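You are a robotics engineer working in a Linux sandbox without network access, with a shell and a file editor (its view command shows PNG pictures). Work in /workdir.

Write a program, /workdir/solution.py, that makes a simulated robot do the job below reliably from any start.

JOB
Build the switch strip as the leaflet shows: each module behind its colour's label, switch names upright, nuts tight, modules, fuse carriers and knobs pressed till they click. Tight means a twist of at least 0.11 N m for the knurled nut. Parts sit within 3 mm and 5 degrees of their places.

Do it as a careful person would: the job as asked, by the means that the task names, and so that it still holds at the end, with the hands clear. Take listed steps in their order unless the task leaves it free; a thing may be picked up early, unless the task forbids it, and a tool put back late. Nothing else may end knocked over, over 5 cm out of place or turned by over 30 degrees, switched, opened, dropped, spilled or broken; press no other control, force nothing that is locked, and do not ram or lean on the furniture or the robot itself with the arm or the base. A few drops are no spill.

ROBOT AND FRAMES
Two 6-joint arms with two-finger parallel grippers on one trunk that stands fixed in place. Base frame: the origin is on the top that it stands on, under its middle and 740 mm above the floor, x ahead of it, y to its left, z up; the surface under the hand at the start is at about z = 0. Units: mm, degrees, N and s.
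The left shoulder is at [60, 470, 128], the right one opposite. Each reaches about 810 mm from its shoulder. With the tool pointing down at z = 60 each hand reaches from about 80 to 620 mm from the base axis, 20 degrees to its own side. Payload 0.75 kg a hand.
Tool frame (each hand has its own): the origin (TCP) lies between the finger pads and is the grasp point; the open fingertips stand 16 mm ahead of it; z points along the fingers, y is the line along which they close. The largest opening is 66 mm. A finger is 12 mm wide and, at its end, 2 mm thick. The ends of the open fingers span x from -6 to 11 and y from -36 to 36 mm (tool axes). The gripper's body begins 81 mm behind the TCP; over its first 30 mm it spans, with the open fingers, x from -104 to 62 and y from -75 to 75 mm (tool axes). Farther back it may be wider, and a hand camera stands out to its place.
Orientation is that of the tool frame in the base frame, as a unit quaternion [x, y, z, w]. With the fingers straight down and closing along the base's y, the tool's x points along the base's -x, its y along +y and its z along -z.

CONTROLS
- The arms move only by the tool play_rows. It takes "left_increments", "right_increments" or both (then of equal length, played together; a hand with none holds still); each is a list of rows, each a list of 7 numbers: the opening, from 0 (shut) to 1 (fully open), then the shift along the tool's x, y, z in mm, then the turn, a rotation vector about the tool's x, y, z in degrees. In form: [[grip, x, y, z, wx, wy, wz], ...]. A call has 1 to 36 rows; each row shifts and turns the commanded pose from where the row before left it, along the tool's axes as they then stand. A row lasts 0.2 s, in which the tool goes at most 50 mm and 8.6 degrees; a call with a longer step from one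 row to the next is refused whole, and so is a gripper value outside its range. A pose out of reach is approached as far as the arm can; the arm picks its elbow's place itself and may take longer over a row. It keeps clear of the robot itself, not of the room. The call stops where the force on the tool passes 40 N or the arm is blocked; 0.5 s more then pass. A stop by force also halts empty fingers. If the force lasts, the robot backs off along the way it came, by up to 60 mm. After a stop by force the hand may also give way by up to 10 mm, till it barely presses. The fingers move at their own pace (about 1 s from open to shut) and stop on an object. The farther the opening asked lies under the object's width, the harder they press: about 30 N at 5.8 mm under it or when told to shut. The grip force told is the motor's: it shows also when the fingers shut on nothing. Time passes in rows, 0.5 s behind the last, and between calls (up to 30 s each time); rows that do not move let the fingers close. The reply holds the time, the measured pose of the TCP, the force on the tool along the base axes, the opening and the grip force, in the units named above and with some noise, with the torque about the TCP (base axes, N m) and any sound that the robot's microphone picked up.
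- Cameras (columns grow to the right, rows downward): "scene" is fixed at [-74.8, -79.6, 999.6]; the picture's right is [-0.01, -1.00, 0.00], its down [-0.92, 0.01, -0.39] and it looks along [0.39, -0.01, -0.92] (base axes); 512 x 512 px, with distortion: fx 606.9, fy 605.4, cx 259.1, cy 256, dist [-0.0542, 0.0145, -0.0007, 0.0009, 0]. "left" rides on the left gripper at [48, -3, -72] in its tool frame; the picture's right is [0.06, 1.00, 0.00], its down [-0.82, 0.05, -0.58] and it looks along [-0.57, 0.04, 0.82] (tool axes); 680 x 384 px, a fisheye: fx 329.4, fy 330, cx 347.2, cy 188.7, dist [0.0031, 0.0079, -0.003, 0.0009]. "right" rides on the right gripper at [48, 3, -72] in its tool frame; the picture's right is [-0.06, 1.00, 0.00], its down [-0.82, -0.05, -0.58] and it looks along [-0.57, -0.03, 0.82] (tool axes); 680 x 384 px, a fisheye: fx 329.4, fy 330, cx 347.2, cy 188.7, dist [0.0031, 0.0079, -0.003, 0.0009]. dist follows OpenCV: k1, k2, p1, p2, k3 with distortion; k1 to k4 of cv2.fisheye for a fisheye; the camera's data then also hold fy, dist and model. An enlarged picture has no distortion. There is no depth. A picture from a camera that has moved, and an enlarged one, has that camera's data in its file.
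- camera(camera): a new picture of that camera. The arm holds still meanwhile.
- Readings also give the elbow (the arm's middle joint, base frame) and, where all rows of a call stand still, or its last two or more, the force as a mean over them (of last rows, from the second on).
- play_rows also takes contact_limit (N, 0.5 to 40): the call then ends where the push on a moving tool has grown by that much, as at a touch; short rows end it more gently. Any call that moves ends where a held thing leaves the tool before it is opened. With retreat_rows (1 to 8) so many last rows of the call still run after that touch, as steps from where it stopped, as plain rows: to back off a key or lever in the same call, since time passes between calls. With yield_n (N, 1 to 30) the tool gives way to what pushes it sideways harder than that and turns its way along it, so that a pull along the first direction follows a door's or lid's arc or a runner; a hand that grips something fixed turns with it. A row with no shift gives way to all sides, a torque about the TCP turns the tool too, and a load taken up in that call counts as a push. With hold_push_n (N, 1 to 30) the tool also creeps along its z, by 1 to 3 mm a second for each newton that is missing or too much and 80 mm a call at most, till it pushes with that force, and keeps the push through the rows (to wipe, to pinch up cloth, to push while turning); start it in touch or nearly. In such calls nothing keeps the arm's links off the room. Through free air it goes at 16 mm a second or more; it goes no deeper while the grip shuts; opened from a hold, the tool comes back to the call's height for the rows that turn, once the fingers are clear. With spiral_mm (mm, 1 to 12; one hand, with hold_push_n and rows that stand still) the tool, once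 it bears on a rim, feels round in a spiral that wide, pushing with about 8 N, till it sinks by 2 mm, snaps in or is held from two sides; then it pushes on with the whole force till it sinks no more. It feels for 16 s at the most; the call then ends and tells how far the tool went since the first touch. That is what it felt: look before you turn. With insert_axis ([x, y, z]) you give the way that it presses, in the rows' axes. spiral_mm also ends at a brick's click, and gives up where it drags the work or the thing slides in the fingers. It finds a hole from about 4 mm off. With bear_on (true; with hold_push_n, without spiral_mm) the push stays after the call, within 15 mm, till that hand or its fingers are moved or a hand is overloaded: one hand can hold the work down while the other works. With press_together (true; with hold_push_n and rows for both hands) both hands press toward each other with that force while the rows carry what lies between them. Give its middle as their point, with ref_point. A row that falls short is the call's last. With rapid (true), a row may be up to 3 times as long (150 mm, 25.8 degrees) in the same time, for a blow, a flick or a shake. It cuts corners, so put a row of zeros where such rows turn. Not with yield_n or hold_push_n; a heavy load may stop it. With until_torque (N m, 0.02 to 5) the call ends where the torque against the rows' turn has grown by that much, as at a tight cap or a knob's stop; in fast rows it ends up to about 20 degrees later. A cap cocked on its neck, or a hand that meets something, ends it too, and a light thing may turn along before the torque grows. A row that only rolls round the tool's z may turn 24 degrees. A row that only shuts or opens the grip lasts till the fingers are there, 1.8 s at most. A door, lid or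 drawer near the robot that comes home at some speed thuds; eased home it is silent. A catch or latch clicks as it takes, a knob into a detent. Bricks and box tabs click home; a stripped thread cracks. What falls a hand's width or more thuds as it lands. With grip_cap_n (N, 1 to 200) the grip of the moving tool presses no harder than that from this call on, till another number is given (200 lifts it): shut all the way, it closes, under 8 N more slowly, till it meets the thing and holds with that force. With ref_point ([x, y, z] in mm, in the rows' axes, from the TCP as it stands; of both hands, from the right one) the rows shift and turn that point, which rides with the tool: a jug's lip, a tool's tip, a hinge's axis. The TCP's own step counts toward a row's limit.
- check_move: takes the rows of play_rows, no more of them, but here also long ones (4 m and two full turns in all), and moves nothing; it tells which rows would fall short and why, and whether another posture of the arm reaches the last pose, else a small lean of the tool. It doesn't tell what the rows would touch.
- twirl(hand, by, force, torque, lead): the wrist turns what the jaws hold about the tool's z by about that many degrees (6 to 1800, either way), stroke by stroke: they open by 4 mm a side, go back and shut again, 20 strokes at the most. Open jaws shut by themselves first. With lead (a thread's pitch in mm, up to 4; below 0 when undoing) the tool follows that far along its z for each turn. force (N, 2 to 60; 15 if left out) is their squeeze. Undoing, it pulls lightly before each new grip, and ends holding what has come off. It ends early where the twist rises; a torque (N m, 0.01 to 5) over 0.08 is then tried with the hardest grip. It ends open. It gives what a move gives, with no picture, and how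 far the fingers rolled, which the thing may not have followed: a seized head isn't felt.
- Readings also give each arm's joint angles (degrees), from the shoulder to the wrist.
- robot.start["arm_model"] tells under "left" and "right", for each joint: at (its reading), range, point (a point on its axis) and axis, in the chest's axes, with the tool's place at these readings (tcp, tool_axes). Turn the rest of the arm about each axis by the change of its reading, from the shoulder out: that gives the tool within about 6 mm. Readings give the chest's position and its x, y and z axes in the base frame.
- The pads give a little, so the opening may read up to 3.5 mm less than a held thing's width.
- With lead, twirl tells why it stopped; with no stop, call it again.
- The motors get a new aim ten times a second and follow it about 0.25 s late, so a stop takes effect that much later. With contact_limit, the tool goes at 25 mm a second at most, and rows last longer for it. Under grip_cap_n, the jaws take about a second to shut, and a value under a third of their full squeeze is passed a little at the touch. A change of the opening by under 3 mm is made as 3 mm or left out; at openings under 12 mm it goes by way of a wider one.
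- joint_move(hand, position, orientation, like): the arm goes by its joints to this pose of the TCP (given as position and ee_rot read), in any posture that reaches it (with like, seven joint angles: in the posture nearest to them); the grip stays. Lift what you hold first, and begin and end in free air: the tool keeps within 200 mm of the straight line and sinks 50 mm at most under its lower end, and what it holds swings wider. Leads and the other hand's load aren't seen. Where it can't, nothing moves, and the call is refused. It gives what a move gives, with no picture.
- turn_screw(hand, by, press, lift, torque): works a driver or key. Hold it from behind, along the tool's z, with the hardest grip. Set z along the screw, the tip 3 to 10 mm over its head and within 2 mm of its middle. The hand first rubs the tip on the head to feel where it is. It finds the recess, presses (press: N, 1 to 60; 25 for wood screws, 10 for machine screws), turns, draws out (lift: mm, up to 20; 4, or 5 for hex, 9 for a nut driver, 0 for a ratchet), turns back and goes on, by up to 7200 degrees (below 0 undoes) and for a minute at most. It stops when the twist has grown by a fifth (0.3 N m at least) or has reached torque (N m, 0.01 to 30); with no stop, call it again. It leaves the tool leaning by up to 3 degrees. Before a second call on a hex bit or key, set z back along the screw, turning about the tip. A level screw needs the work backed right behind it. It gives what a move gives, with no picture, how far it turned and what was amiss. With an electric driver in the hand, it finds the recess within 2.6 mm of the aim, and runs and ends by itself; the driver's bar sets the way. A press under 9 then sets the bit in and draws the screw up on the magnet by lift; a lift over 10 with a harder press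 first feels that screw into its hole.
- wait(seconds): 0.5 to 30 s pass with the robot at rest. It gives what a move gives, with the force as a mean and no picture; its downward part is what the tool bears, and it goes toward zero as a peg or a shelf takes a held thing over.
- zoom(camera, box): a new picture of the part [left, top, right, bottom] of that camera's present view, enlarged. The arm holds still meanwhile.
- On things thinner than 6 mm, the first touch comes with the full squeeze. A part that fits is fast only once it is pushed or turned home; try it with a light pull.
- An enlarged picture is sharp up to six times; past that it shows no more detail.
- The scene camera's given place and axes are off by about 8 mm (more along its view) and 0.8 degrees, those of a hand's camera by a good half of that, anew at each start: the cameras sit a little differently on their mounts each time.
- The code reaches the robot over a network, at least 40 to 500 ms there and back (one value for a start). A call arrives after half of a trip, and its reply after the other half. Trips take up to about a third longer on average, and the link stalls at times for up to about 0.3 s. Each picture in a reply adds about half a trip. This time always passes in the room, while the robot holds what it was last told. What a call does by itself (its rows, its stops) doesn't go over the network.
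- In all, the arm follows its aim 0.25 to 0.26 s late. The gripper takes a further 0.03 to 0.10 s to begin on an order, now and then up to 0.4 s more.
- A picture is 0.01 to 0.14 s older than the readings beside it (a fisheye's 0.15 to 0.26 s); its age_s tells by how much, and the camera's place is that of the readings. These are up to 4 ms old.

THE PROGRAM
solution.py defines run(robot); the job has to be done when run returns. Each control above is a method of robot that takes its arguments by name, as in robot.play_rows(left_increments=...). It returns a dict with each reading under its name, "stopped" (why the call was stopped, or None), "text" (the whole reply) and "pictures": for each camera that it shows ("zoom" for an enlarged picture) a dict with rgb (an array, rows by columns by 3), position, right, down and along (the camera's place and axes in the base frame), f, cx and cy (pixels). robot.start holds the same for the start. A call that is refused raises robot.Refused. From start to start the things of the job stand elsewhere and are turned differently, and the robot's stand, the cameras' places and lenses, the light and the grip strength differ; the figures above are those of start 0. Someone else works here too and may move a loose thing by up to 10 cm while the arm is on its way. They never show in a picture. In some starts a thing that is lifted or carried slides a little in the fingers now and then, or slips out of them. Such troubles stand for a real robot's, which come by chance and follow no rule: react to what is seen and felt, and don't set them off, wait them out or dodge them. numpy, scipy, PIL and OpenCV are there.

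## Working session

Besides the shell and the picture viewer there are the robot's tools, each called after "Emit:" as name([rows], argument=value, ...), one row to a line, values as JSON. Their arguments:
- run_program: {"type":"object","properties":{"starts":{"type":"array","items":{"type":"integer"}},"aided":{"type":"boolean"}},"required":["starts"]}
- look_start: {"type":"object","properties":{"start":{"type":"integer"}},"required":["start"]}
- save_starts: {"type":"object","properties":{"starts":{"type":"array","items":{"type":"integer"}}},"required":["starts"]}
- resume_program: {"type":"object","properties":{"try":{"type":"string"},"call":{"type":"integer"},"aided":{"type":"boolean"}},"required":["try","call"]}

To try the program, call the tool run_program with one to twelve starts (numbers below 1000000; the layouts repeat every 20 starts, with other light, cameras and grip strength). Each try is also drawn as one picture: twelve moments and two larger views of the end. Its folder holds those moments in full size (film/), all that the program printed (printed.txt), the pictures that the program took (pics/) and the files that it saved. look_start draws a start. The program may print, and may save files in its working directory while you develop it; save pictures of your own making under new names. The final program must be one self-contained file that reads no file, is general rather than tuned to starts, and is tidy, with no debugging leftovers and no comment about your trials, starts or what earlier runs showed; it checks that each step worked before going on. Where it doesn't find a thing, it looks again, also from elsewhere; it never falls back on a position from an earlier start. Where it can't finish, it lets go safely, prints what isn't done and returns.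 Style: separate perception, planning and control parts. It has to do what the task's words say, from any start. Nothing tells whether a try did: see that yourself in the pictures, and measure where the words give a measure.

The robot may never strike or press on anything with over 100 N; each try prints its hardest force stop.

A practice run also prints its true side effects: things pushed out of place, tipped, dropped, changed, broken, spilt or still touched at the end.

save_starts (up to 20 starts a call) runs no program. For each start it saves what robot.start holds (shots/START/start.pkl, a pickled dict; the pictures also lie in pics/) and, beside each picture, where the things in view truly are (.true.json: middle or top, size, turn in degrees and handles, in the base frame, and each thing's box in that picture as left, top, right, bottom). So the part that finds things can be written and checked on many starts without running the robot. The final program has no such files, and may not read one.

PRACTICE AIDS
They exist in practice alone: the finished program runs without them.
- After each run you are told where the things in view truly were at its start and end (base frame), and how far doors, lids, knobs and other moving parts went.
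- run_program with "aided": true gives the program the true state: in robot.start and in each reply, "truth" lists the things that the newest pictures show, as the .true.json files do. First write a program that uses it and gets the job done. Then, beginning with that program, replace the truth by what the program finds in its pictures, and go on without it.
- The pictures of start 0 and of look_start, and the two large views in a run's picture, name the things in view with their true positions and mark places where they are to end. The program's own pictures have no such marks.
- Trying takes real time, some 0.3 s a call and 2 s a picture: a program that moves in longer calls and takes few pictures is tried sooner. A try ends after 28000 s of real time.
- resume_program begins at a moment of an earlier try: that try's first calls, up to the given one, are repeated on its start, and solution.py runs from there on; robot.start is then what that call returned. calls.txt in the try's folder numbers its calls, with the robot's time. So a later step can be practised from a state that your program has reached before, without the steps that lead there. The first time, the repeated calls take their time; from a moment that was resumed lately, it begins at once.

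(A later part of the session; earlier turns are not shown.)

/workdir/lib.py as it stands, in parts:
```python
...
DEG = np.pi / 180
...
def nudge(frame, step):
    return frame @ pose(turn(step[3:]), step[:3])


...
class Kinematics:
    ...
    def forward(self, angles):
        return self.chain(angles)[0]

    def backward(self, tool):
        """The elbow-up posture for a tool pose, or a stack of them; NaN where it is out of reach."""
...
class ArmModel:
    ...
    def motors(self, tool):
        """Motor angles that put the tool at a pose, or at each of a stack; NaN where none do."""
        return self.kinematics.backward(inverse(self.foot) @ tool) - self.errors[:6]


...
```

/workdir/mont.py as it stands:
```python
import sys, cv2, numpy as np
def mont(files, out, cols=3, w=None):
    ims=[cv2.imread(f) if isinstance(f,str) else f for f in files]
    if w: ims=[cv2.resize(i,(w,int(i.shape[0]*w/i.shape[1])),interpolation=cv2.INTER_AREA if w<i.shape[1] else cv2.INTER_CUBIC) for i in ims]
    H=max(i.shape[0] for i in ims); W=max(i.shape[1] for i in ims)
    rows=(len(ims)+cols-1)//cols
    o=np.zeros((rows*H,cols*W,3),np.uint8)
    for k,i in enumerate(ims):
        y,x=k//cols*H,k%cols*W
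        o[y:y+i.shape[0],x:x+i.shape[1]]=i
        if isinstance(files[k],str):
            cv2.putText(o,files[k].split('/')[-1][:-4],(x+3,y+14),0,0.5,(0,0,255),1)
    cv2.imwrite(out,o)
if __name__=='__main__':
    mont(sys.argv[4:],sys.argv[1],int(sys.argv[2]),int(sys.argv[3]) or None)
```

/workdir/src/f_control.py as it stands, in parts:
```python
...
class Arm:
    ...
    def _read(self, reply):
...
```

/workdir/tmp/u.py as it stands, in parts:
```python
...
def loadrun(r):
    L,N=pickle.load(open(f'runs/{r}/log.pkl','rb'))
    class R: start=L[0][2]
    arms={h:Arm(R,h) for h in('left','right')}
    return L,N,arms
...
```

```bash
cd /workdir && cat src/d_arm.py src/e_plan.py
```

```text
# ======================================================================================================
# The arm's model
# ======================================================================================================

JOINTS = [0, 1, 3, 4, 5, 6]


class Kinematics:
    """Waist, shoulder, elbow and a three-axis wrist. Angles count about +z or +y of the upright arm."""

    def __init__(self, model, chest):
        points = np.array(model["point"])[JOINTS]
        axes = np.array(model["axis"])[JOINTS]
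        side = np.sign(axes[0, 2])
        self.signs = np.array([side, 1, 1, side, 1, side])
        self.limits = np.sort(np.array(model["range"])[JOINTS] * self.signs[:, None], axis=1) * DEG
        self.shoulder = points[1] + np.round(chest)
        angles = self.angles(model["at"])
        upper = (points[2] - points[1]) @ turn(Z * angles[0]) @ turn(Y * angles[1])
        self.upper = upper * (1, 0, 1)
        self.forearm = norm(points[4] - points[2])
        self.hand = norm(np.array(model["tcp"]) - points[4])

    def angles(self, reading):
        return np.array(reading)[JOINTS] * self.signs * DEG

    def chain(self, angles):
        """Tool pose, and a point on each joint's axis with that axis. Takes a stack of postures too."""
        angles = np.asarray(angles)
        rotation = np.eye(3)
        point = np.broadcast_to(self.shoulder, angles.shape[:-1] + (3,))
        links = (0 * Z, self.upper, 0 * Z, self.forearm * Z, 0 * Z, self.hand * Z)
        points, axes = [], []
        for joint, (axis, link) in enumerate(zip((Z, Y, Y, Z, Y, Z), links)):
            rotation = rotation @ turn(angles[..., joint, None] * axis)
            points.append(point)
            axes.append(rotation @ axis)
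            point = point + rotation @ link
        return pose(rotation, point), np.stack(points, -2), np.stack(axes, -2)

    def forward(self, angles):
        return self.chain(angles)[0]

    def backward(self, tool):
        """The elbow-up posture for a tool pose, or a stack of them; NaN where it is out of reach."""
        x, y, z = np.moveaxis(tool[..., :3, 3] - self.hand * tool[..., :3, 2] - self.shoulder, -1, 0)
        radius, upper = np.hypot(x, y), norm(self.upper)
        span, crook = np.hypot(radius, z), np.arctan2(self.upper[0], self.upper[2])
        cosine = (span ** 2 - upper ** 2 - self.forearm ** 2) / (2 * upper * self.forearm)
        bend = np.arccos(np.clip(cosine, -1, 1))
        lean = np.arctan2(radius, z) - np.arctan2(self.forearm * np.sin(bend), upper + self.forearm * np.cos(bend))
        waist = np.arctan2(y, x)
        forearm = turn(np.multiply.outer(waist, Z)) @ turn(np.multiply.outer(lean + bend, Y))
        wrist = np.swapaxes(forearm, -1, -2) @ tool[..., :3, :3]
        angles = np.stack([waist, lean - crook, bend + crook,
                           np.arctan2(wrist[..., 1, 2], wrist[..., 0, 2]),
                           np.arccos(np.clip(wrist[..., 2, 2], -1, 1)),
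                           np.arctan2(wrist[..., 2, 1], -wrist[..., 2, 0])], -1)
        return np.where(cosine[..., None] < 1, angles, np.nan)


class ArmModel:
    """Where an arm and its camera truly are for given motor angles."""

    # Prior spread of the unknowns: zero error of each joint, shift and turn of the arm's foot and of the camera.
    SPREAD = np.r_[np.array([1.2, 0.5, 0.5, 3, 3, 3]) * DEG, 3, 3, 2, np.array([0.4, 0.4, 0.01]) * DEG,
                   4, 4, 7, np.full(3, 0.35 * DEG)]

    def __init__(self, kinematics, stated_mount):
        self.kinematics = kinematics
        self.stated_mount = stated_mount
        self.errors = np.zeros(len(self.SPREAD))

    @property
    def mount(self):
        """Pose of the camera in the tool frame."""
        return nudge(self.stated_mount, self.errors[12:])

    @property
    def foot(self):
        """Carries poses of the arm as it is read to where they truly are."""
        shoulder = shift(*self.kinematics.shoulder)
        return nudge(shoulder, self.errors[6:12]) @ inverse(shoulder)

    def tool(self, motors):
        return self.foot @ self.kinematics.forward(motors + self.errors[:6])

    def motors(self, tool):
        """Motor angles that put the tool at a pose, or at each of a stack; NaN where none do."""
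        return self.kinematics.backward(inverse(self.foot) @ tool) - self.errors[:6]


class Calibration:
    """Least-squares estimate of both arms' errors and the frame's place from sightings of the frame."""

    PLACE_SPREAD = np.r_[100, 100, 0.01, 0.001 * DEG, 0.001 * DEG, 20 * DEG]
    ARM_NOISE = np.r_[0.2, 0.2, 0.2, np.full(3, 0.06 * DEG)]

    def __init__(self, models):
        self.models = list(models)
        self.level_guess = None
        self.place_error = np.zeros(6)
        self.sightings = []

    @property
    def frame(self):
        return nudge(self.level_guess, self.place_error)

    def add_frame(self, model, motors, match):
        """match: the frame as fitted in a picture taken at these motor angles."""
        if self.level_guess is None:
            seen = model.tool(motors) @ model.mount @ match.seen
            self.level_guess = pose(about(Z, heading(seen)), (*seen[:2, 3], 0))
        carry = self._carry(inverse(match.seen))
        covariance = np.linalg.inv(match.information) + carry @ np.diag(self.ARM_NOISE ** 2) @ carry.T
        self.sightings.append((model, motors, match.seen, np.linalg.inv(covariance)))
        self._solve()

    @staticmethod
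    def _carry(frame):
        """Turns a small motion given in the axes of frame into one in the axes that frame is given in."""
        rotation, position = frame[:3, :3], frame[:3, 3]
        return np.block([[rotation, np.cross(position, rotation.T).T], [np.zeros((3, 3)), rotation]])

    def _solve(self):
        size = len(ArmModel.SPREAD)
        prior = np.diag(np.concatenate([ArmModel.SPREAD] * len(self.models) + [self.PLACE_SPREAD]) ** -2.0)
        for _ in range(3):
            values = np.concatenate([model.errors for model in self.models] + [self.place_error])
            normal, gradient = prior.copy(), -prior @ values
            for model, slopes, error, weight in self._equations():
                jacobian = np.zeros((6, len(values)))
                first = self.models.index(model) * size
                jacobian[:, first:first + size] = slopes
                jacobian[:, -6:] = -np.eye(6)
                weight = weight / max(1.0, np.sqrt(error @ weight @ error) / 5)
                normal += jacobian.T @ weight @ jacobian
                gradient += jacobian.T @ weight @ error
            values += np.linalg.solve(normal, gradient)
            for k, model in enumerate(self.models):
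                model.errors = values[k * size:(k + 1) * size]
            self.place_error = values[-6:]

    def _equations(self):
        for model, motors, seen, weight in self.sightings:
            tool, points, axes = model.kinematics.chain(motors + model.errors[:6])
            back = inverse(tool @ model.mount @ seen)
            slopes = np.c_[self._carry(back) @ np.c_[np.cross(points, axes), axes].T,
                           self._carry(back @ shift(*model.kinematics.shoulder)), self._carry(inverse(seen))]
            yield model, slopes, offset(model.foot @ inverse(back), self.frame), weight


# ======================================================================================================
# Planning
# ======================================================================================================

FULL_OPENING = 66.0
PLAY = 9.0          # how much wider than a part the fingers open to pass it
STAGING_COST = 3.0


def hand_body():
    """Points on the gripper's body, its two cameras and the wrist, in the tool frame."""
    rail, camera = block(70, 154, -125, -81, x=-5), block(38, 50, -120, -66, x=47)
    back_camera = np.r_[block(0.1, 46, -125, -94, x=-104), block(0.1, 46, -150, -81, x=-40)]
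    return np.vstack([skin(part, 15) for part in (rail, camera, back_camera, rings((45, -230), (45, -125), sides=8))])


HAND_BODY = hand_body()
FINGER = np.vstack([skin(piece.corners, spacing) for piece, spacing in zip(finger(1, 0), (4, 12))])


def finger_points(opening):
    spread = FINGER + Y * opening / 2
    return np.vstack([spread, spread * (1, -1, 1)])


class Terrain:
    """The height of all that a hand must keep clear of, mapped once with a tight and once with a roomy margin."""

    CORNER, SIZE = np.array([-250, -850]), (1150, 1700)

    def __init__(self, world, without=None):
        if world.leaflet is None:
            bodies = [block(2000, 2000, 0, 70), *self.tent(pose(about(Z, -90), (420, 0, 0)), 800)]
            bodies += [solid.corners for solid in World.ROBOT]
        else:
            bodies = self.tent(world.leaflet, 216) + [solid.corners for solid in world.fixtures()]
            readings = [thing.readings[0] for thing in world.things if thing is not without]
            bodies += [apply(one.pose, solid.corners) for one in readings for solid in one.kind.shape.solids]
        bodies.sort(key=lambda corners: corners[:, 2].max())
        self.tight, self.roomy = self._draw(bodies, 1), self._draw(bodies, 8)

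    @staticmethod
    def tent(place, half_width):
        """The standing leaflet as a stack of slabs."""
        return [apply(place, block(2 * half_width, 242 - 0.86 * z, z, z + 10, y=115 + 0.057 * z))
                for z in range(0, 270, 10)]

    def _draw(self, bodies, margin):
        heights = np.zeros(self.SIZE, np.float32)
        for corners in bodies:
            outline = cv2.convexHull((corners[:, 1::-1] - self.CORNER[::-1]).round().astype(np.int32))
            cv2.fillConvexPoly(heights, outline, float(corners[:, 2].max()))
            cv2.polylines(heights, [outline], True, float(corners[:, 2].max()), 2 * margin)
        return heights

    def under(self, heights, points):
        cells = np.clip((points[..., :2] - self.CORNER + 0.5).astype(int), 0, np.array(self.SIZE) - 1)
        return heights[cells[..., 0], cells[..., 1]]

    def clearance(self, heights, frames, points):
        """For each of a stack of frames, the least height above the map of points that ride with it."""
        least = [np.zeros(0)]
        for first in range(0, len(frames), 500):
            placed = apply(frames[first:first + 500].astype(np.float32), points.astype(np.float32))
            least.append((placed[..., 2] - self.under(heights, placed)).min(1))
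        return np.concatenate(least)

    def headroom(self, tools, load=None):
        """Clearance of a travelling hand, whatever its opening, with its load."""
        points = [HAND_BODY, finger_points(FULL_OPENING)[::3], finger_points(20)[::3]]
        return self.clearance(self.roomy, tools, np.vstack(points + ([load.points] if load else [])))


@dataclass(eq=False)
class Grasp:
    tool: np.ndarray    # the tool's pose in the part's frame
    width: float
    fits: bool          # whether the part can go into its seat when it is held like this


@dataclass(eq=False)
class Load:
    """A part in a hand."""
    kind: Kind
    grasp: Grasp
    held: np.ndarray    # the part's pose in the tool frame

    @property
    def points(self):
        return apply(self.held, self.kind.skin)


@dataclass(eq=False)
class Move:
    """Take a part from its source with an arm and a grasp, and bring it to a target: its seat, or the table."""
    arm: "Arm"
    grasp: Grasp
    source: np.ndarray
    target: np.ndarray
    is_final: bool
    cost: float


def grasps_of(kind):
    """Pinches across the part's length or width, at every pitch about the closing line."""
    grasps = []
    for yaw, pitch in itertools.product((0, 90, 180, 270), np.arange(-180, 180, 7.5)):
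        lengthwise, height = yaw % 180 == 0, kind.collar if pitch == 0 else kind.waist
        width = kind.size[1] if lengthwise else kind.size[0]
        if kind is FASCIA and not lengthwise:
            # Through two windows, round the bars on either side of the middle one.
            width, height = 37.4, 8
            if abs(pitch) > 25:
                continue
        # A nut is held on the wrist's axis, to be turned about it.
        pinch = shift(z=PINCH[2, 3]) if kind is NUT and pitch == 0 else PINCH
        tool = pose(about(Z, yaw) @ about(Y, pitch) @ DOWN, Z * height) @ inverse(pinch)
        grasps.append(Grasp(tool, width, pitch == 0 and (lengthwise or kind.is_round)))
    return grasps


def alike(kind, place, named=False):
    """The poses that cannot be told from a part's pose; a name on it, if that counts, leaves just one."""
    yaws = np.arange(0, 360, 15) if kind.is_round else (0,) if named else (0, 180)
    return place @ pose(about(Z, yaws))


def strain(motors):
    """How close postures come to a joint's end, a stretched elbow or a straight wrist; inf if too close."""
    low, high = np.array([-160, -75, 27, -165, 20, -165]), np.array([160, 66, 165, 165, 113, 165])
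    room = np.minimum(motors / DEG - low, high - motors / DEG)
    cost = 1.5 * (np.maximum(1 - room / (20, 10, 20, 20, 15, 20), 0) ** 2).sum(-1)
    return np.where((room > 0).all(-1), cost, np.inf)


def hold_costs(arm, terrain, grasps, places):
    """How awkward it is for an arm to hold a part, for each grasp (rows) at each place (columns)."""
    costs = np.full((len(grasps), len(places)), np.inf)
    tools = places[None] @ np.array([grasp.tool for grasp in grasps])[:, None]
    rows, columns = np.nonzero((tools[..., 2, 2] < -0.48) & (np.abs(tools[..., 2, 1]) < 0.2))
    if len(rows) == 0:
        return costs
    tools = tools[rows, columns]
    cost = strain(arm.model.motors(tools)) + 1.5 * (1 + tools[:, 2, 2])
    cost += 0.5 * strain(arm.model.motors(shift(z=45) @ tools))
    alive = np.isfinite(cost)
    room = terrain.clearance(terrain.roomy, tools[alive], HAND_BODY)
    cost[alive] += np.where(room > 7, np.maximum(1 - room / 25, 0), np.inf)
    widths = np.array([grasp.width for grasp in grasps])[rows]
    for width in set(widths):
        chosen = np.isfinite(cost) & (widths == width)
        points = finger_points(width + PLAY)
        cost[chosen] += np.where(terrain.clearance(terrain.tight, tools[chosen], points) > 0.4, 0, np.inf)
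        cost[chosen] += terrain.clearance(terrain.roomy, tools[chosen], points) < 0.4
    costs[rows, columns] = cost
    return costs


def staging_places(terrain, kind, source):
    """Free places on the table where a part can be put down: upright, or lying as it does."""
    rests = [np.eye(3)] + ([] if upright(source) else [source[:3, :3] if source[2, 2] > -0.9 else about(Y, 90)])
    near = source[:2, 3] + np.array(list(itertools.product(range(-50, 51, 25), repeat=2)))
    spots = np.vstack([near, list(itertools.product(range(90, 500, 45), range(-450, 451, 45)))])
    spots = pose(position=np.c_[spots, np.zeros(len(spots))])
    yaws = heading(source) + np.array([-10, -5, 0, 5, 10]) if kind is FASCIA else np.arange(0, 360, 30)
    rests = pose(about(Z, yaws))[:, None] @ np.array([kind.resting(rest) for rest in rests])
    places = (spots[:, None] @ rests.reshape(-1, 4, 4)).reshape(-1, 4, 4)
    shadow = (kind.skin - kind.size * Z / 2) * (1 + 10 / kind.size.max()) + kind.size * Z / 2
    return places[~terrain.under(terrain.roomy, apply(places, shadow)).any(1)]


def plan_move(arms, terrain, kind, source, seat, shunned=()):
    """The first move on the cheapest way to a seat; further moves stand the part up, turn it or pass it on."""
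    grasps = grasps_of(kind)
    sources = alike(kind, source, named=True)[:6]
    goals = alike(kind, seat, named=kind in (SWITCH, CARRIER))

    def table(holds, places):
        """Costs of the chosen holds (arms by grasps) at places."""
        costs = np.full(holds.shape + (len(places),), np.inf)
        for arm, chosen, rows in zip(arms, holds, costs):
            if chosen.any():
                rows[chosen] = hold_costs(arm, terrain, list(itertools.compress(grasps, chosen)), places)
        return costs

    def cheapest(ends, targets, is_final):
        totals = first + ends.min(2)
        side, index = np.unravel_index(totals.argmin(), totals.shape)
        return Move(arms[side], grasps[index], sources[taking[side, index].argmin()],
                    targets[ends[side, index].argmin()], is_final, totals.min())

    every = np.ones((len(arms), len(grasps)), bool)
    taking = table(every, sources)
    first = taking.min(2) + [[2.0 * sum(move.arm is arm and np.allclose(move.grasp.tool, grasp.tool, atol=0.2)
                                        for move in shunned) for grasp in grasps] for arm in arms]
    ends = table(every & [grasp.fits for grasp in grasps], goals)
    best = cheapest(ends, goals, True)
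    places = staging_places(terrain, kind, source)
    detour = STAGING_COST + 0.002 * norm(places[:, :3, 3] - source[:3, 3])
    for depth in (1, 2, 3):
        if best.cost < STAGING_COST * depth + 1.5 or len(places) == 0:
            break
        onward = ends.min(2)
        resting = (table(np.isfinite(onward), places) + onward[..., None]).min((0, 1)) + detour
        useful = places[np.isfinite(resting)]
        if len(useful) == 0:
            break
        ends = table(np.isfinite(first), useful) + resting[np.isfinite(resting)]
        best = min(best, cheapest(ends, useful, False), key=lambda move: move.cost)
        if best.cost > STAGING_COST * (depth + 1) + 1.5:
            ends = table(every, useful) + resting[np.isfinite(resting)]
    return best if np.isfinite(best.cost) else None


def plan_look(arm, terrain, aim, distance, yaw=None, lean=(18, 0), yaw_scale=30):
    """Cost and posture for looking at a point from a distance, along a line that the fingers leave free.

    The tool is turned about as far as yaw and lean (about its y and x) say; a lean of 18 looks straight down.
    """
    yaws = np.arange(-180, 180, 15) if yaw is None else yaw + np.arange(-60, 61, 15)
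    options = np.array(list(itertools.product(yaws, range(-30, 31, 10), range(-30, 31, 10), (0, -25, 35))), float)
    rotations = (about(Z, options[:, 0]) @ DOWN @ about(Y, lean[0] + options[:, 1]) @ about(X, lean[1] + options[:, 2]))
    mount = arm.model.mount
    rays = rotations @ mount[:3, :3] @ (0, -0.31, 0.95)
    tools = pose(rotations, aim - rays * (distance + options[:, 3:]) - rotations @ mount[:3, 3])
    postures = arm.model.motors(tools)
    options[:, 0] = 0 if yaw is None else options[:, 0] - yaw
    costs = strain(postures) + norm(options / (yaw_scale, 8, 8, 40)) + 0.15 * np.abs(postures - arm.motors).sum(1)
    costs[np.isnan(costs) | (rays[:, 2] > -0.7)] = np.inf
    alive = np.isfinite(costs)
    costs[alive] += np.where(terrain.headroom(tools[alive]) > 22, 0, np.inf)
    return costs.min(), postures[costs.argmin()]


def plan_rise(arm, terrain, tool, load=None):
    """The pose straight above a tool pose from which the hand is free to travel."""
    tools = pose(position=np.arange(15, 130, 5)[:, None] * Z) @ tool
    reachable = arm.model.motors(tools)[:, 2] > 20 * DEG
    merit = np.minimum(terrain.headroom(tools, load), 18)
    return tools[np.where(reachable, merit, -np.inf).argmax()]


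def plan_route(arm, terrain, goal, load=None):
    """Postures to pass on the way to a goal: the arm is raised at the shoulder as far as it has to be."""
    def room(*postures):
        path = np.vstack([np.linspace(a, b, int(np.abs(b - a).max() / (1.5 * DEG)) + 2)
                          for a, b in zip(postures, postures[1:])])
        return terrain.headroom(arm.model.tool(path), load).min()

    start, options = arm.motors, []
    ends = min(room(start, start), room(goal, goal))
    if np.abs(goal - start).max() < 12 * DEG and room(start, goal) > min(ends - 2, 15):
        return [goal]
    folded = np.r_[0, -15, 95, 0, 90, 0] * DEG
    for first, last in itertools.product((0, 5, 10, 17, 28), repeat=2):
        high, higher = start - np.eye(6)[1] * first * DEG, goal - np.eye(6)[1] * last * DEG
        tucked = [np.r_[posture[0], folded[1:]] for posture in (start, goal)]
        climb = min(room(start, high), room(higher, goal)) - min(ends - 3, 8)
        for extra, middle in ((0, []), (30, tucked[:1]), (30, tucked[1:]), (50, tucked)):
            options.append((first + last + extra, climb, [high, *middle, higher]))
    best = (-np.inf, None)
    for _, climb, postures in sorted(options, key=lambda option: option[0]):
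        if climb >= 0 and min(posture[1] for posture in postures) > -95 * DEG:
            best = max(best, (room(*postures), postures), key=lambda option: option[0])
            if best[0] > 28:
                break
    return best[1] + [goal] if best[0] > 5 else None
```

```bash
cd /workdir && cat src/g_job.py src/dev.py tmp/c.py tmp/m.py tmp/u.py; ls runs tmp
```

```text
# ======================================================================================================
# The job
# ======================================================================================================

class Job:
    def __init__(self, robot):
        self.world = World()
        self.traffic = Traffic(robot, self.world)
        self.lookout = Lookout(self.world, self.traffic)
        self.fitter = Fitter(self.world, self.traffic)
        self.steps = []

    def find(self, seat, last_seen):
        """The thing for a seat, fresh from a close look."""
        while (thing := self.world.thing_for(seat)) and not thing.checked:
            last_seen = thing.middle
            self.lookout.inspect(thing)
        if thing is None:
            self.lookout.search(seat, last_seen)
            thing = self.world.thing_for(seat)
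        if thing is None:
            raise Interrupted("it is nowhere to be seen")
        return thing

    def fill(self, seat):
        """Brings a seat's part home, by way of the table if it has to be stood up, turned or passed on."""
        world, fitter = self.world, self.fitter
        last_seen = world.strip[:3, 3]
        for _ in range(6):
            thing = self.find(seat, last_seen)
            reading = thing.read_as(seat)
            thing.readings.sort(key=lambda one: one is not reading)
            move = plan_move(self.traffic.arms, Terrain(world, thing), seat.kind, reading.pose, world.strip @ seat.place)
            if move is None:
                raise Interrupted("no way to take it")
            say(f'== {seat} {"fit" if move.is_final else "stage"} {move.cost:.1f}', move.arm, reading.middle, move.target[:3, 3])
            thing.checked = False
            load = fitter.take(move, thing, seat.colour)
            fitter.rise(move.arm, load)
            if move.is_final:
                fitter.fit(move.arm, load, seat, move.target)
                seat.filled = True
                fitter.rise(move.arm)
                return
            fitter.put_down(move.arm, load, move.target)
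            world.things.append(Thing([Reading(seat.kind, move.target, reading.support, reading.scores)]))
            last_seen = move.target[:3, 3]
            fitter.rise(move.arm)

    def run(self):
        if not self.steps:
            self.steps = self.lookout.open_up()
        for step in self.steps[:3]:
            for seat in step:
                if not seat.filled:
                    checkpoint(self)
                    self.fill(seat)
        checkpoint(self)


def run(robot):
    job = Job(robot)
    restore(job)
    job.run()


# ---- development logging
import pickle, time, traceback, os
np.set_printoptions(precision=1, suppress=True, linewidth=170)
U = np.array([1, 1, 1, DEG, DEG, DEG])
LOG, NOTES, TEXT = [], [], []
RESUME = open('/workdir/resume.txt').read().split() if os.path.exists('/workdir/resume.txt') else None
BASE = int(RESUME[1]) if RESUME else 0
class Logged:
    def __init__(self, robot):
        self._r = robot; self.start = robot.start; self.Refused = robot.Refused
        if RESUME:
            self.start = {**pickle.load(open(f'/workdir/runs/{RESUME[0]}/log.pkl', 'rb'))[0][0][2], **{k: v for k, v in robot.start.items() if k not in ('pictures', 'arm_model')}}
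            self.first = pickle.load(open(f'/workdir/runs/{RESUME[0]}/log.pkl', 'rb'))[0][0][2]
        LOG.append(('start', None, self.first if RESUME else robot.start))
    def __getattr__(self, name):
        f = getattr(self._r, name)
        def call(**kw):
            try:
                r = f(**kw)
            except self.Refused as e:
                LOG.append((name, kw, dict(refused=str(e)))); raise
            lite = dict(r); lite['pictures'] = {c: {k: v for k, v in p.items() if k != 'rgb'} for c, p in r['pictures'].items()}
            LOG.append((name, kw, lite))
            return r
        return call
def note(*a): NOTES.append((len(LOG) - 1,) + a)
def log(*a): TEXT.append(f'{BASE + len(LOG) - 1:4d} ' + ' '.join(map(str, a)))
def say(tag, arm, *a):
    r = arm.reply; t = [l[:110] for l in r['text'].split('\n') if not l.startswith(('left', 'right', 'chest', 'clock', 'stopped', 'truth'))]
    log(tag, arm.side[0], *a, 'F', arm.force, 'op', arm.opening, (r.get('stopped') or '')[:90], *t)
def trace(tag, view, kind, place, *a):
    log(tag, *a); note(tag, kind.name, view.camera, place)
    im = np.clip(view.image, 0, 255).astype(np.uint8)[:, :, ::-1].copy()
    for p in view.edge_points(kind.shape, inverse(view.camera) @ place)[1]: cv2.circle(im, (int(p[0] * 16), int(p[1] * 16)), 16, (255, 0, 255), -1, cv2.LINE_AA, 4)
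    cv2.imwrite(f'o{BASE + len(LOG) - 1:04d}_{tag}.jpg', im)
KINDS = {k.name: k for k in SMALL_KINDS + (FASCIA,)}
def checkpoint(job):
    w = job.world
    note('state', BASE + len(LOG) - 1, dict(strip=w.strip, leaflet=w.leaflet, filled=[s.filled for s in w.seats], out=[a.side for a in job.traffic.out],
         things=[[(r.kind.name, r.pose, r.support, r.scores) for r in t.readings] for t in w.things],
         arms={a.side: (a.model.errors.copy(), a.model.stated_mount, a.white, a.lead.copy(), a.grip) for a in job.traffic.arms}))
    log('checkpoint')
def load_state(job, s):
    w = job.world; w.strip, w.leaflet = s['strip'], s['leaflet']
    job.steps = leaflet_steps(dict(zip(LEAFLET_COLOURS, POCKETS))); w.seats = sum(job.steps, [])
    for seat, f in zip(w.seats, s['filled']): seat.filled = f
    w.things = [Thing([Reading(KINDS[r[0]], *r[1:]) for r in t]) for t in s['things']]
    job.traffic.out = {a for a in job.traffic.arms if a.side in s['out']}
    for a in job.traffic.arms: a.model.errors, a.model.stated_mount, a.white, a.lead, a.grip = s['arms'][a.side]
def restore(job):
    if RESUME:
        load_state(job, [n[3] for n in pickle.load(open(f'/workdir/runs/{RESUME[0]}/log.pkl', 'rb'))[1] if n[1] == 'state' and n[2] == BASE][-1])
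_run = run
def run(robot):
    t = time.process_time()
    try:
        _run(Logged(robot))
    except Exception:
        print(traceback.format_exc()[-700:])
    pickle.dump((LOG, NOTES), open('log.pkl', 'wb'))
    open('text.txt', 'w').write('\n'.join(TEXT) + '\n')
    print('cpu %.0f' % (time.process_time() - t))
from tmp.u import *
L,N=pickle.load(open(f'runs/{sys.argv[1]}/log.pkl','rb')); base=int(sys.argv[4]) if len(sys.argv)>4 else 0
for i in range(int(sys.argv[2])-base,min(int(sys.argv[3])+1-base,len(L))):
    n,k,r=L[i]
    if n=='zoom': print(i+base,n); continue
    h=k.get('hand') or ('right' if 'right_increments' in k else 'left'); rows=np.array(k.get(h+'_increments',[[0]*7]))
    print(i+base,h[0],len(rows),rows[:,1:].sum(0),{a:b for a,b in k.items() if 'incr' not in a},r[h+'_position'],np.array(r[h+'_joint angles'])[JOINTS],'F',r[h+'_ft_force'],r[h+'_opening'],(r['stopped'] or '')[:60],[l[:150] for l in r['text'].split('\n') if not l.startswith(('left','right','chest','clock','stopped','truth'))])
import sys,glob,cv2
sys.path.insert(0,'.')
from mont import mont
r=sys.argv[1]; lo,hi=(int(sys.argv[2]),int(sys.argv[3])) if len(sys.argv)>3 else (0,99999)
ims=[]
for f in sorted(glob.glob(f'runs/{r}/o*.jpg')):
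    n=f.split('/')[-1]
    if lo<=int(n[1:5])<=hi and (len(sys.argv)<5 or sys.argv[4] in n): im=cv2.imread(f); cv2.putText(im,n[1:-4],(10,40),0,1.2,(0,0,0),3); ims.append(im)
n=len(ims); c=3 if n<=6 else 4 if n<=12 else 6
mont(ims[:24],'tmp/a.png',c,1600//c)
import sys; sys.path.insert(0,'.')
from lib import *
import json,glob
from mont import mont
def loadpic(f):
    p=json.load(open(f[:-4]+'.json')); p['rgb']=cv2.imread(f)[:,:,::-1].copy()
    for k in('position','right','down','along'): p[k]=np.array(p[k])
    return p
def loadrun(r):
    L,N=pickle.load(open(f'runs/{r}/log.pkl','rb'))
    class R: start=L[0][2]
    arms={h:Arm(R,h) for h in('left','right')}
    return L,N,arms
def picof(r,i,L=None,_c={}):
    if r not in _c:
        L=pickle.load(open(f"runs/{r}/log.pkl","rb"))[0]; fs=sorted(glob.glob(f"runs/{r}/pics/*_zoom.png"),key=lambda f:int(f.split("/")[-1].split("_")[0])); ii=[k for k,l in enumerate(L) if l[0]=="zoom" and "refused" not in l[2]]; _c[r]=dict(zip(ii[::-1],fs[::-1]))
    return loadpic(_c[r][i])
def drawv(v,items,scale=1):
    im=np.clip(v.image,0,255).astype(np.uint8)[:,:,::-1].copy()
    if scale!=1: im=cv2.resize(im,None,fx=scale,fy=scale,interpolation=cv2.INTER_CUBIC)
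    for k,(sh,seen) in enumerate(items):
        i,px,n=v.edge_points(sh,seen)
        for p in (px+.5)*scale-.5: cv2.circle(im,(int(p[0]*16),int(p[1]*16)),12,[(0,0,255),(0,255,0),(255,0,255),(255,255,0)][k%4],-1,cv2.LINE_AA,4)
    return im
def replay(r,_c={}):
    if r in _c: return _c[r]
    L,N,arms=loadrun(r); a=arms['right']; cal=Calibration([x.model for x in arms.values()])
    for k in [k for k,l in enumerate(L) if l[0]=='zoom'][:6]:
        a._read([l[2] for l in L[:k] if l[0]=='play_rows'][-1]); v=mkview(a,picof(r,k))
        if not cal.sightings: m=find_long_part(v,FRAME,np.arange(220,460,4),np.arange(-300,160,4),np.arange(-99,-80,3),(20,20,20,5,5,5))
        else: f=cal.frame; m=find_long_part(v,FRAME,f[0,3]+np.arange(-20,21,4),f[1,3]+np.arange(-20,21,4),heading(f)+np.arange(-3,4,3),(20,20,20,5,5,5),5)
        cal.add_frame(a.model,a.motors,m)
    def view(i):
        a._read([l[2] for l in L[:i] if l[0]=='play_rows'][-1]); return mkview(a,picof(r,i))
    _c[r]=L,a,cal,view
    return _c[r]
runs:
002_start1
003_start0
004_start0
004_start6
004_start8
005_start4
006_start0
006_start4
007_start0
007_start1
008_start0
009_start10
009_start2
009_start3
009_start4
009_start5
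009_start6
009_start7
009_start8
009_start9
010_start11
010_start12
010_start13
010_start14
010_start15
010_start16
010_start17
010_start18
010_start19
011_start0
012_start0
013_start0
014_start0
015_start0
016_start20
016_start33
017_start20
017_start33
018_start20
018_start33
019_start20
019_start33

tmp:
006_start0.fit
006_start4.fit
a.png
b.png
both.sh
c.png
c.py
cache.py
d1.py
d2.py
d3.py
d4.py
d5.py
f.py
fing.pkl
g.py
h.py
h2.py
h3.py
h4.py
h5.py
i1.py
k.py
kin.py
l1.py
long.pkl
m.py
o1.txt
o2.txt
p.py
p1.py
p2.py
r.py
res0.pkl
res10.pkl
s.py
s2.py
s3.py
s4.py
s5.py
s6.py
s7.py
s8.py
s9.py
sc0.png
sc1.png
sc2.png
sc3.png
st.py
survey.pkl
u.py
v1.py
v2.py
```

```bash
cd /workdir && cat runs/019_start20/text.txt | cut -c1-230 | head -70; ls runs/019_start20 | head -30
```

```text
  50 checkpoint
  53 == red switch at -84 mm fit 0.0 r [ 425.5 -345.1   16.5] [349.7 -21.    8. ] F [-4.7 -2.1  1.5] op 65.9 
  55 relocate 0.75 [ 0.1 -0.  -0.4 -0.6  0.1  0.1]
  59 shut r [ 0.7  0.5 -0.3 -0.2  0.4 -0.3] F [2.8 0.1 6.1] op 39.0 
  62 held 0.77 [-0.8 -0.  -0.7 -0.1 -0.1  0. ]
  65 lined r [ 0.3  0.2 25.7 -0.4 -0.2 -0.3] F [ 3.1  5.2 -3.9] op 39.0 
  66 felt r [-5.9  4.  21.8  1.3  2.4 -0.5] F [ 4.1  6.  14. ] op 39.0  the right tool went since the first touch: [-0.3, 0.1, -0.3]
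  69 held 0.75 [-0.6 -0.3 -0.3 -0.5 -0.4  0.2]
  76 lined r [ 2.5 -2.7 22.9 -0.5 -0.7  0.4] F [-1.4 -1.9 -3.7] op 39.0 
  77 felt r [ 0.1 -0.2  6.7 -0.5 -0.6  0.3] F [-0.1 -0.1  1.6] op 39.0 stopped in row 2 (right hand): it sank and bears again, or is held from two sides; the com the right tool went since the first touch: [0.3, 0.6, -6.5]
  78 push14 r [-0.5 -0.1  5.3 -0.3 -0.2  0.3] F [-0.3  0.2 16.9] op 39.0 
  79 push20 r [-0.7 -0.1  4.8 -0.1  0.   0.3] F [ -6.4 -10.7  22.3] op 39.0 
  80 push24 r [-1.1 -0.2  4.3 -0.1  0.1  0.4] F [-5.7 -9.  25.4] op 39.0 
  81 eased r [-1.  -0.5  4.6 -0.2 -0.1  0.4] F [-4.2 -7.1  5.6] op 39.0 
  83 checkpoint
  85 == yellow switch at -56 mm stage 3.4 l [364.7  95.9  16.8] [180.  45.   0.] F [ 5.3 -1.5  4.3] op 65.9 
  88 relocate 0.73 [-0.1  0.8 -0.3 -0.  -0.2 -0.1]
  92 shut l [-1.1 -0.1 -0.8 -0.  -0.1  0.1] F [-6.3  8.2  0.5] op 39.0 
  95 held 0.66 [-0.8  0.1 -0.5  1.1  0.2  0.4]
 103 down l [-0.1  0.2  1.3  0.3  0.4  0.2] F [0.4 6.5 9.8] op 39.0 
 107 == yellow switch at -56 mm fit 0.0 r [179.1  47.   16.9] [349.2 -49.    8. ] F [7.  1.9 3.6] op 65.9 
 111 relocate 0.74 [ 0.5 -0.9 -0.3 -0.  -0.   0.1]
 117 shut r [ 0.4 -0.6  0.6  0.   0.3  0.3] F [-0.4 -3.  -0.7] op 39.0 
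 120 held 0.74 [ 0.  -0.   0.2  0.1  0.1  0.3]
 128 lined r [ 0.2 -0.4 24.5 -0.2  0.2  0.1] F [-0.4 -0.9 -5.1] op 39.0 
 129 felt r [-4.9  5.4 22.   1.6  2.4 -0.6] F [ 4.9 -0.1 12.3] op 39.0  the right tool went since the first touch: [0.2, -0.1, -0.1]
 132 held 0.73 [ 0.7 -0.3  0.4 -0.5 -0.9  0.5]
 134 lined r [-0.2  0.3 25.2  0.1  0.1 -0. ] F [-0.7 -1.8  3.3] op 39.0 
 135 felt r [-0.  -0.3  7.   0.  -0.1 -0. ] F [0.6 1.  2.4] op 39.0 stopped in row 2 (right hand): it sank and bears again, or is held from two sides; the com the right tool went since the first touch: [-0.7, -0.3, -13.9]
 136 push14 r [-0.5 -0.2  5.3  0.2  0.1  0. ] F [-2.8 -4.3 16.2] op 39.0 
 137 push20 r [-0.9  0.2  4.5  0.3  0.3  0. ] F [-4.4 -6.6 21.1] op 39.0 
 138 push24 r [-1.1 -0.1 -0.6  0.3  0.4  0. ] F [-5.9 -8.4 25.8] op 39.0  heard: snap
 139 eased r [-1.2 -0.3 -0.4  0.3  0.3  0.2] F [ -6.4 -10.4   4.7] op 39.0 
 141 checkpoint
 143 == blue switch at +56 mm fit 0.9 r [140.5 100.7  16.5] [ 347.3 -161.     8. ] F [ -2.6 -13.8  -2.6] op 65.9 
 145 relocate 0.75 [ 0.2 -0.1 -0.2  0.1 -0.2 -0. ]
 155 shut r [-0.1 -0.3 -0.5  0.1 -0.1  0.2] F [ -2.4 -18.3   0.3] op 39.0 
 158 held 0.76 [ 0.3 -0.2 -0.5 -0.2 -0.3  0.2]
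 161 lined r [ 0.2 -0.3 23.6 -0.1  0.1  0.1] F [ 3.1  5.5 -1.8] op 39.0 
 162 felt r [-0.5 -0.4  6.4 -0.4  0.4  0.2] F [-2.6 -2.6 -1.6] op 39.0 stopped in row 2 (right hand): it sank and bears again, or is held from two sides; the com the right tool went since the first touch: [-0.1, 0.0, -14.2]
 163 push14 r [-1.2  0.   4.8 -0.3  0.7  0.1] F [-3.5 -3.2 16.1] op 39.0 
 164 push20 r [-1.3  0.1  4.5 -0.2  0.8  0.1] F [-5.  -7.3 22.5] op 39.0 
 165 push24 r [-1.3  0.  -0.4 -0.2  0.8  0.1] F [-6.3 -7.6 26.8] op 39.0  heard: snap
 166 eased r [-1.2 -0.2  0.  -0.3  0.7  0.1] F [-4.1 -5.4  1. ] op 39.0 
 168 checkpoint
 170 == green switch at +84 mm fit 1.2 r [255.9  74.8  16.8] [ 346.8 -188.9    8. ] F [ -2.4 -12.6  -2.2] op 65.9 
 173 relocate 0.76 [-0.8 -0.1 -0.1  0.1 -0.1  0.2]
 183 shut r [ 2.4  1.7 -6.9 -0.5  1.2 -0.2] F [-1.3 -4.7  0.9] op 28.9 
calls.txt
film
film.png
log.pkl
o0055_relocate.jpg
o0062_held.jpg
o0069_held.jpg
o0088_relocate.jpg
o0095_held.jpg
o0111_relocate.jpg
o0120_held.jpg
o0132_held.jpg
o0145_relocate.jpg
o0158_held.jpg
o0173_relocate.jpg
pics
printed.txt
solution.py
text.txt
```

View /workdir/start0/pics/000_scene.png

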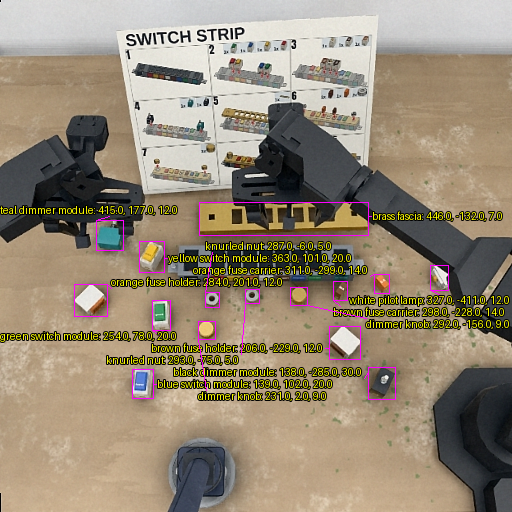

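```bash
cd /workdir && cat > tmp/j.py <<'EOF'
# commanded vs measured joints: reconstruct command by integrating rows
from tmp.u import *
np.set_printoptions(precision=2, suppress=True, linewidth=200)
def series(r, side):
    L,N,arms=loadrun(r); a=arms[side]; K=a.kinematics
    cmd=K.forward(a.motors); out=[]
    for i,(n,k,rep) in enumerate(L):
        if n!='play_rows' or side+'_increments' not in k or 'refused' in rep: continue
        if 'hold_push_n' in k: break
        path=[]
        for row in k[side+'_increments']:
            cmd=nudge(cmd,np.array(row[1:])*U); path.append(K.backward(cmd))
        a._read(rep)
        out.append((i,np.array(path),a.motors.copy(),rep))
    return K,out
if __name__=='__main__':
    K,out=series(sys.argv[1],sys.argv[2]); prev=None
    for i,path,m,rep in out:
        if prev is not None: print(i,len(path),'q',(m/DEG).round(0),'dcmd',(path[-1]-pc)/DEG,'dq',(m-prev)/DEG,'e',(path[-1]-m)/DEG)
        prev=m; pc=path[-1]
EOF
python3 -m tmp.j 019_start20 right | cut -c1-200; python3 -m tmp.c 019_start20 173 183 | cut -c1-200
```

```text
4 10 q [47.  6. 90.  1. 81.  3.] dcmd [-12.65 -15.59  38.72   1.37 -25.6  -57.72] dq [-12.15 -15.68  38.32   1.32 -26.   -57.1 ] e [-0.38 -0.85  0.46  0.05  0.14 -0.55]
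6 11 q [46. 10. 93.  2. 74. 48.] dcmd [-0.89  5.21  3.25  0.45 -7.13 46.75] dq [-1.06  3.81  3.24  0.57 -6.58 45.6 ] e [-0.22  0.55  0.47 -0.07 -0.42  0.61]
8 18 q [ 46.  13.  92.   1.  72. -43.] dcmd [ -0.04   3.04  -2.78  -0.33  -1.4  -92.11] dq [ -0.05   2.84  -1.55  -0.27  -2.05 -91.2 ] e [-0.21  0.75 -0.76 -0.12  0.23 -0.3 ]
10 17 q [  57.   27.   69.  -15.   96. -112.] dcmd [ 11.46  14.07 -22.44 -16.41  24.1  -68.55] dq [ 10.9   14.48 -23.01 -16.5   24.4  -68.6 ] e [ 0.35  0.34 -0.19 -0.03 -0.06 -0.26]
12 36 q [44.  8. 99.  1. 72. 95.] dcmd [-13.67 -20.37  30.24  15.66 -24.31 207.38] dq [-13.03 -19.52  29.75  15.69 -24.45 206.5 ] e [-0.29 -0.51  0.3  -0.06  0.07  0.62]
13 5 q [ 43.   6. 101.   2.  70. 113.] dcmd [-1.12 -1.66  2.52  1.32 -2.07 17.72] dq [-1.17 -1.59  2.45  1.61 -2.04 18.  ] e [-0.23 -0.58  0.36 -0.35  0.04  0.35]
15 24 q [ 39. -13. 124.  13.  43. -27.] dcmd [  -3.95  -18.71   22.92   11.42  -27.15 -141.15] dq [  -3.98  -19.2    23.23   11.01  -27.18 -140.2 ] e [-0.21 -0.08  0.05  0.07  0.08 -0.6 ]
17 14 q [ 70.  -5. 119. -26.  58.  82.] dcmd [ 31.88   9.02  -6.69 -38.89  15.44 110.16] dq [ 31.22   8.2   -5.77 -38.94  15.07 109.1 ] e [ 0.46  0.74 -0.87  0.11  0.45  0.46]
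19 13 q [23.  9. 73.  3. 96. 23.] dcmd [-47.26  13.25 -45.28  27.6   37.66 -58.85] dq [-47.02  13.5  -45.57  28.14  38.1  -58.4 ] e [ 0.22  0.49 -0.58 -0.43  0.    0.01]
21 8 q [ 33. -12.  98.   2.  92.  33.] dcmd [ 10.64 -21.65  25.09  -0.97  -4.07  10.23] dq [ 10.   -21.04  24.53  -0.8   -4.26   9.3 ] e [ 0.87 -0.12 -0.02 -0.6   0.18  0.95]
23 8 q [ 52. -30. 112.   1.  95.  52.] dcmd [ 18.74 -16.2   13.71   0.38   3.33  18.97] dq [ 19.17 -17.1   14.1   -0.42   2.9   19.3 ] e [ 0.44  0.77 -0.4   0.2   0.62  0.62]
25 8 q [ 88. -37. 116.   1.  98.  88.] dcmd [34.19 -7.55  4.78  1.02  3.49 34.39] dq [35.7  -7.2   4.64  0.1   3.27 35.7 ] e [-1.07  0.42 -0.27  1.12  0.83 -0.7 ]
27 17 q [ -3. -22. 109.   0.  94.   0.] dcmd [-89.51  15.42  -8.86  -3.55  -3.97 -86.3 ] dq [-90.91  14.82  -7.45  -1.3   -3.69 -87.3 ] e [ 0.33  1.02 -1.68 -1.13  0.55  0.31]
52 16 q [18. 26. 79.  3. 90.  2.] dcmd [ 20.47  47.05 -27.78   2.92  -4.92   2.01] dq [ 20.44  47.6  -29.36   2.62  -4.47   1.7 ] e [ 0.37  0.48 -0.1  -0.83  0.1   0.62]
54 20 q [ 20.  11. 106.   1.  60. -60.] dcmd [  1.94 -14.63  26.8   -1.46 -29.22 -62.1 ] dq [  1.91 -14.92  26.62  -1.49 -29.25 -61.8 ] e [ 0.4   0.76  0.08 -0.8   0.13  0.31]
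56 1 q [ 20.  11. 106.   1.  60. -60.] dcmd [0. 0. 0. 0. 0. 0.] dq [-0.01  0.16  0.05 -0.2   0.1   0.  ] e [ 0.41  0.6   0.04 -0.6   0.03  0.31]
57 8 q [ 19.  14. 107.   2.  55. -60.] dcmd [-0.83  3.36  1.48  1.05 -4.82 -0.4 ] dq [-0.27  3.55  1.38  1.31 -5.19 -0.4 ] e [-0.16  0.41  0.14 -0.86  0.4   0.31]
58 4 q [ 19.  15. 108.   2.  55. -60.] dcmd [ 0.68  0.18  0.42 -0.5  -0.59 -0.04] dq [ 0.06  0.18  0.3  -0.32 -0.2  -0.1 ] e [ 0.47  0.41  0.26 -1.04  0.01  0.37]
59 1 q [ 19.  15. 108.   2.  55. -60.] dcmd [0. 0. 0. 0. 0. 0.] dq [ 0.09  0.02  0.01 -0.2  -0.    0.  ] e [ 0.38  0.39  0.25 -0.83  0.01  0.37]
60 3 q [ 20.  13. 106.   2.  59. -60.] dcmd [ 0.07 -2.93 -2.43  0.08  3.67 -0.04] dq [ 0.05 -1.59 -1.6   0.12  3.5   0.  ] e [ 0.4  -0.95 -0.58 -0.88  0.18  0.33]
61 28 q [ 58.  40.  55.   0.  82. -31.] dcmd [ 38.44  27.97 -50.01  -0.41  23.09  28.65] dq [ 38.65  27.26 -51.1   -1.52  23.72  28.8 ] e [ 0.19 -0.25  0.52  0.24 -0.45  0.18]
63 5 q [ 58.  40.  59.   2.  78. -32.] dcmd [-0.99 -0.62  4.21  1.55 -3.5  -1.04] dq [-0.41  0.01  4.12  1.3  -4.29 -0.5 ] e [-0.39 -0.88  0.61  0.49  0.34 -0.36]
64 5 q [ 58.  40.  59.   2.  79. -32.] dcmd [-0.   -0.83 -1.   -0.    0.36  0.7 ] dq [-0.09 -0.08 -0.65  0.2   0.85  0.1 ] e [-0.3  -1.62  0.25  0.29 -0.15  0.23]
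65 3 q [ 58.  40.  58.   2.  79. -32.] dcmd [-0.   -0.   -0.17  0.   -0.    0.  ] dq [-0.03 -0.06 -0.29 -0.01  0.19  0.1 ] e [-0.28 -1.56  0.37  0.3  -0.34  0.13]
173 zoom
174 r 1 [0. 0. 0. 0. 0. 0.] {} [248.8, 82.3, 76.5] [ 70.4  52.7  34.8   2.1  89.8 155.8] F [-6.1, -17.4, -1.7] 48.8  []
175 r 8 [-5.6 -1.  36.8  0.  -1.4 -0.7] {} [250.0, 80.7, 41.7] [ 70.5  53.4  40.    1.4  84.6 155.4] F [0.5, 5.2, 2.7] 48.8  []
176 r 4 [ 6.3 -6.3 -8.6 -0.   1.6  0.3] {} [247.3, 83.2, 38.8] [ 70.7  53.5  40.4   1.9  83.7 156. ] F [6.2, 16.5, 1.0] 48.8  []
177 r 3 [-2.9  6.7 -1.4 -0.1  0.1  0.7] {} [246.5, 81.9, 38.6] [ 70.7  53.4  40.6   1.9  84.  156. ] F [-0.5, -1.4, -1.6] 48.8  []
178 r 3 [ 2.2  2.8  4.6 -0.1  0.2  0.1] {} [250.2, 84.9, 43.7] [ 70.5  53.6  39.3   1.9  84.2 156.1] F [-6.0, -15.1, 0.4] 48.8  []
179 r 3 [-3.2 -8.8  8.2  0.6 -1.4 -0.6] {} [247.0, 80.1, 33.1] [ 70.5  53.8  41.    2.2  83.9 156.1] F [-1.8, -7.2, -0.8] 48.8  []
180 r 3 [  8.1   3.2 -20.4  -1.6   2.6  -1.2] {} [249.8, 85.3, 40.9] [ 70.5  53.7  39.7   1.9  83.6 155.5] F [-0.7, -3.1, -4.6] 48.8  []
181 r 3 [-5.9 -3.   5.3  0.6 -1.3  0. ] {} [248.0, 80.3, 37.7] [ 70.5  52.7  42.2   1.8  82.8 155.5] F [7.5, 19.4, -1.4] 48.8  []
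182 r 3 [ 3.8  1.4  3.7 -0.2  0.3 -0.1] {} [249.9, 85.4, 47.1] [ 70.5  52.6  40.6   1.8  83.1 155.4] F [-1.1, -4.0, 1.4] 48.8  []
183 r 1 [0. 0. 0. 0. 0. 0.] {} [249.9, 85.4, 47.1] [ 70.5  52.6  40.7   1.8  83.1 155.4] F [-1.3, -4.7, 0.9] 28.9  []
```

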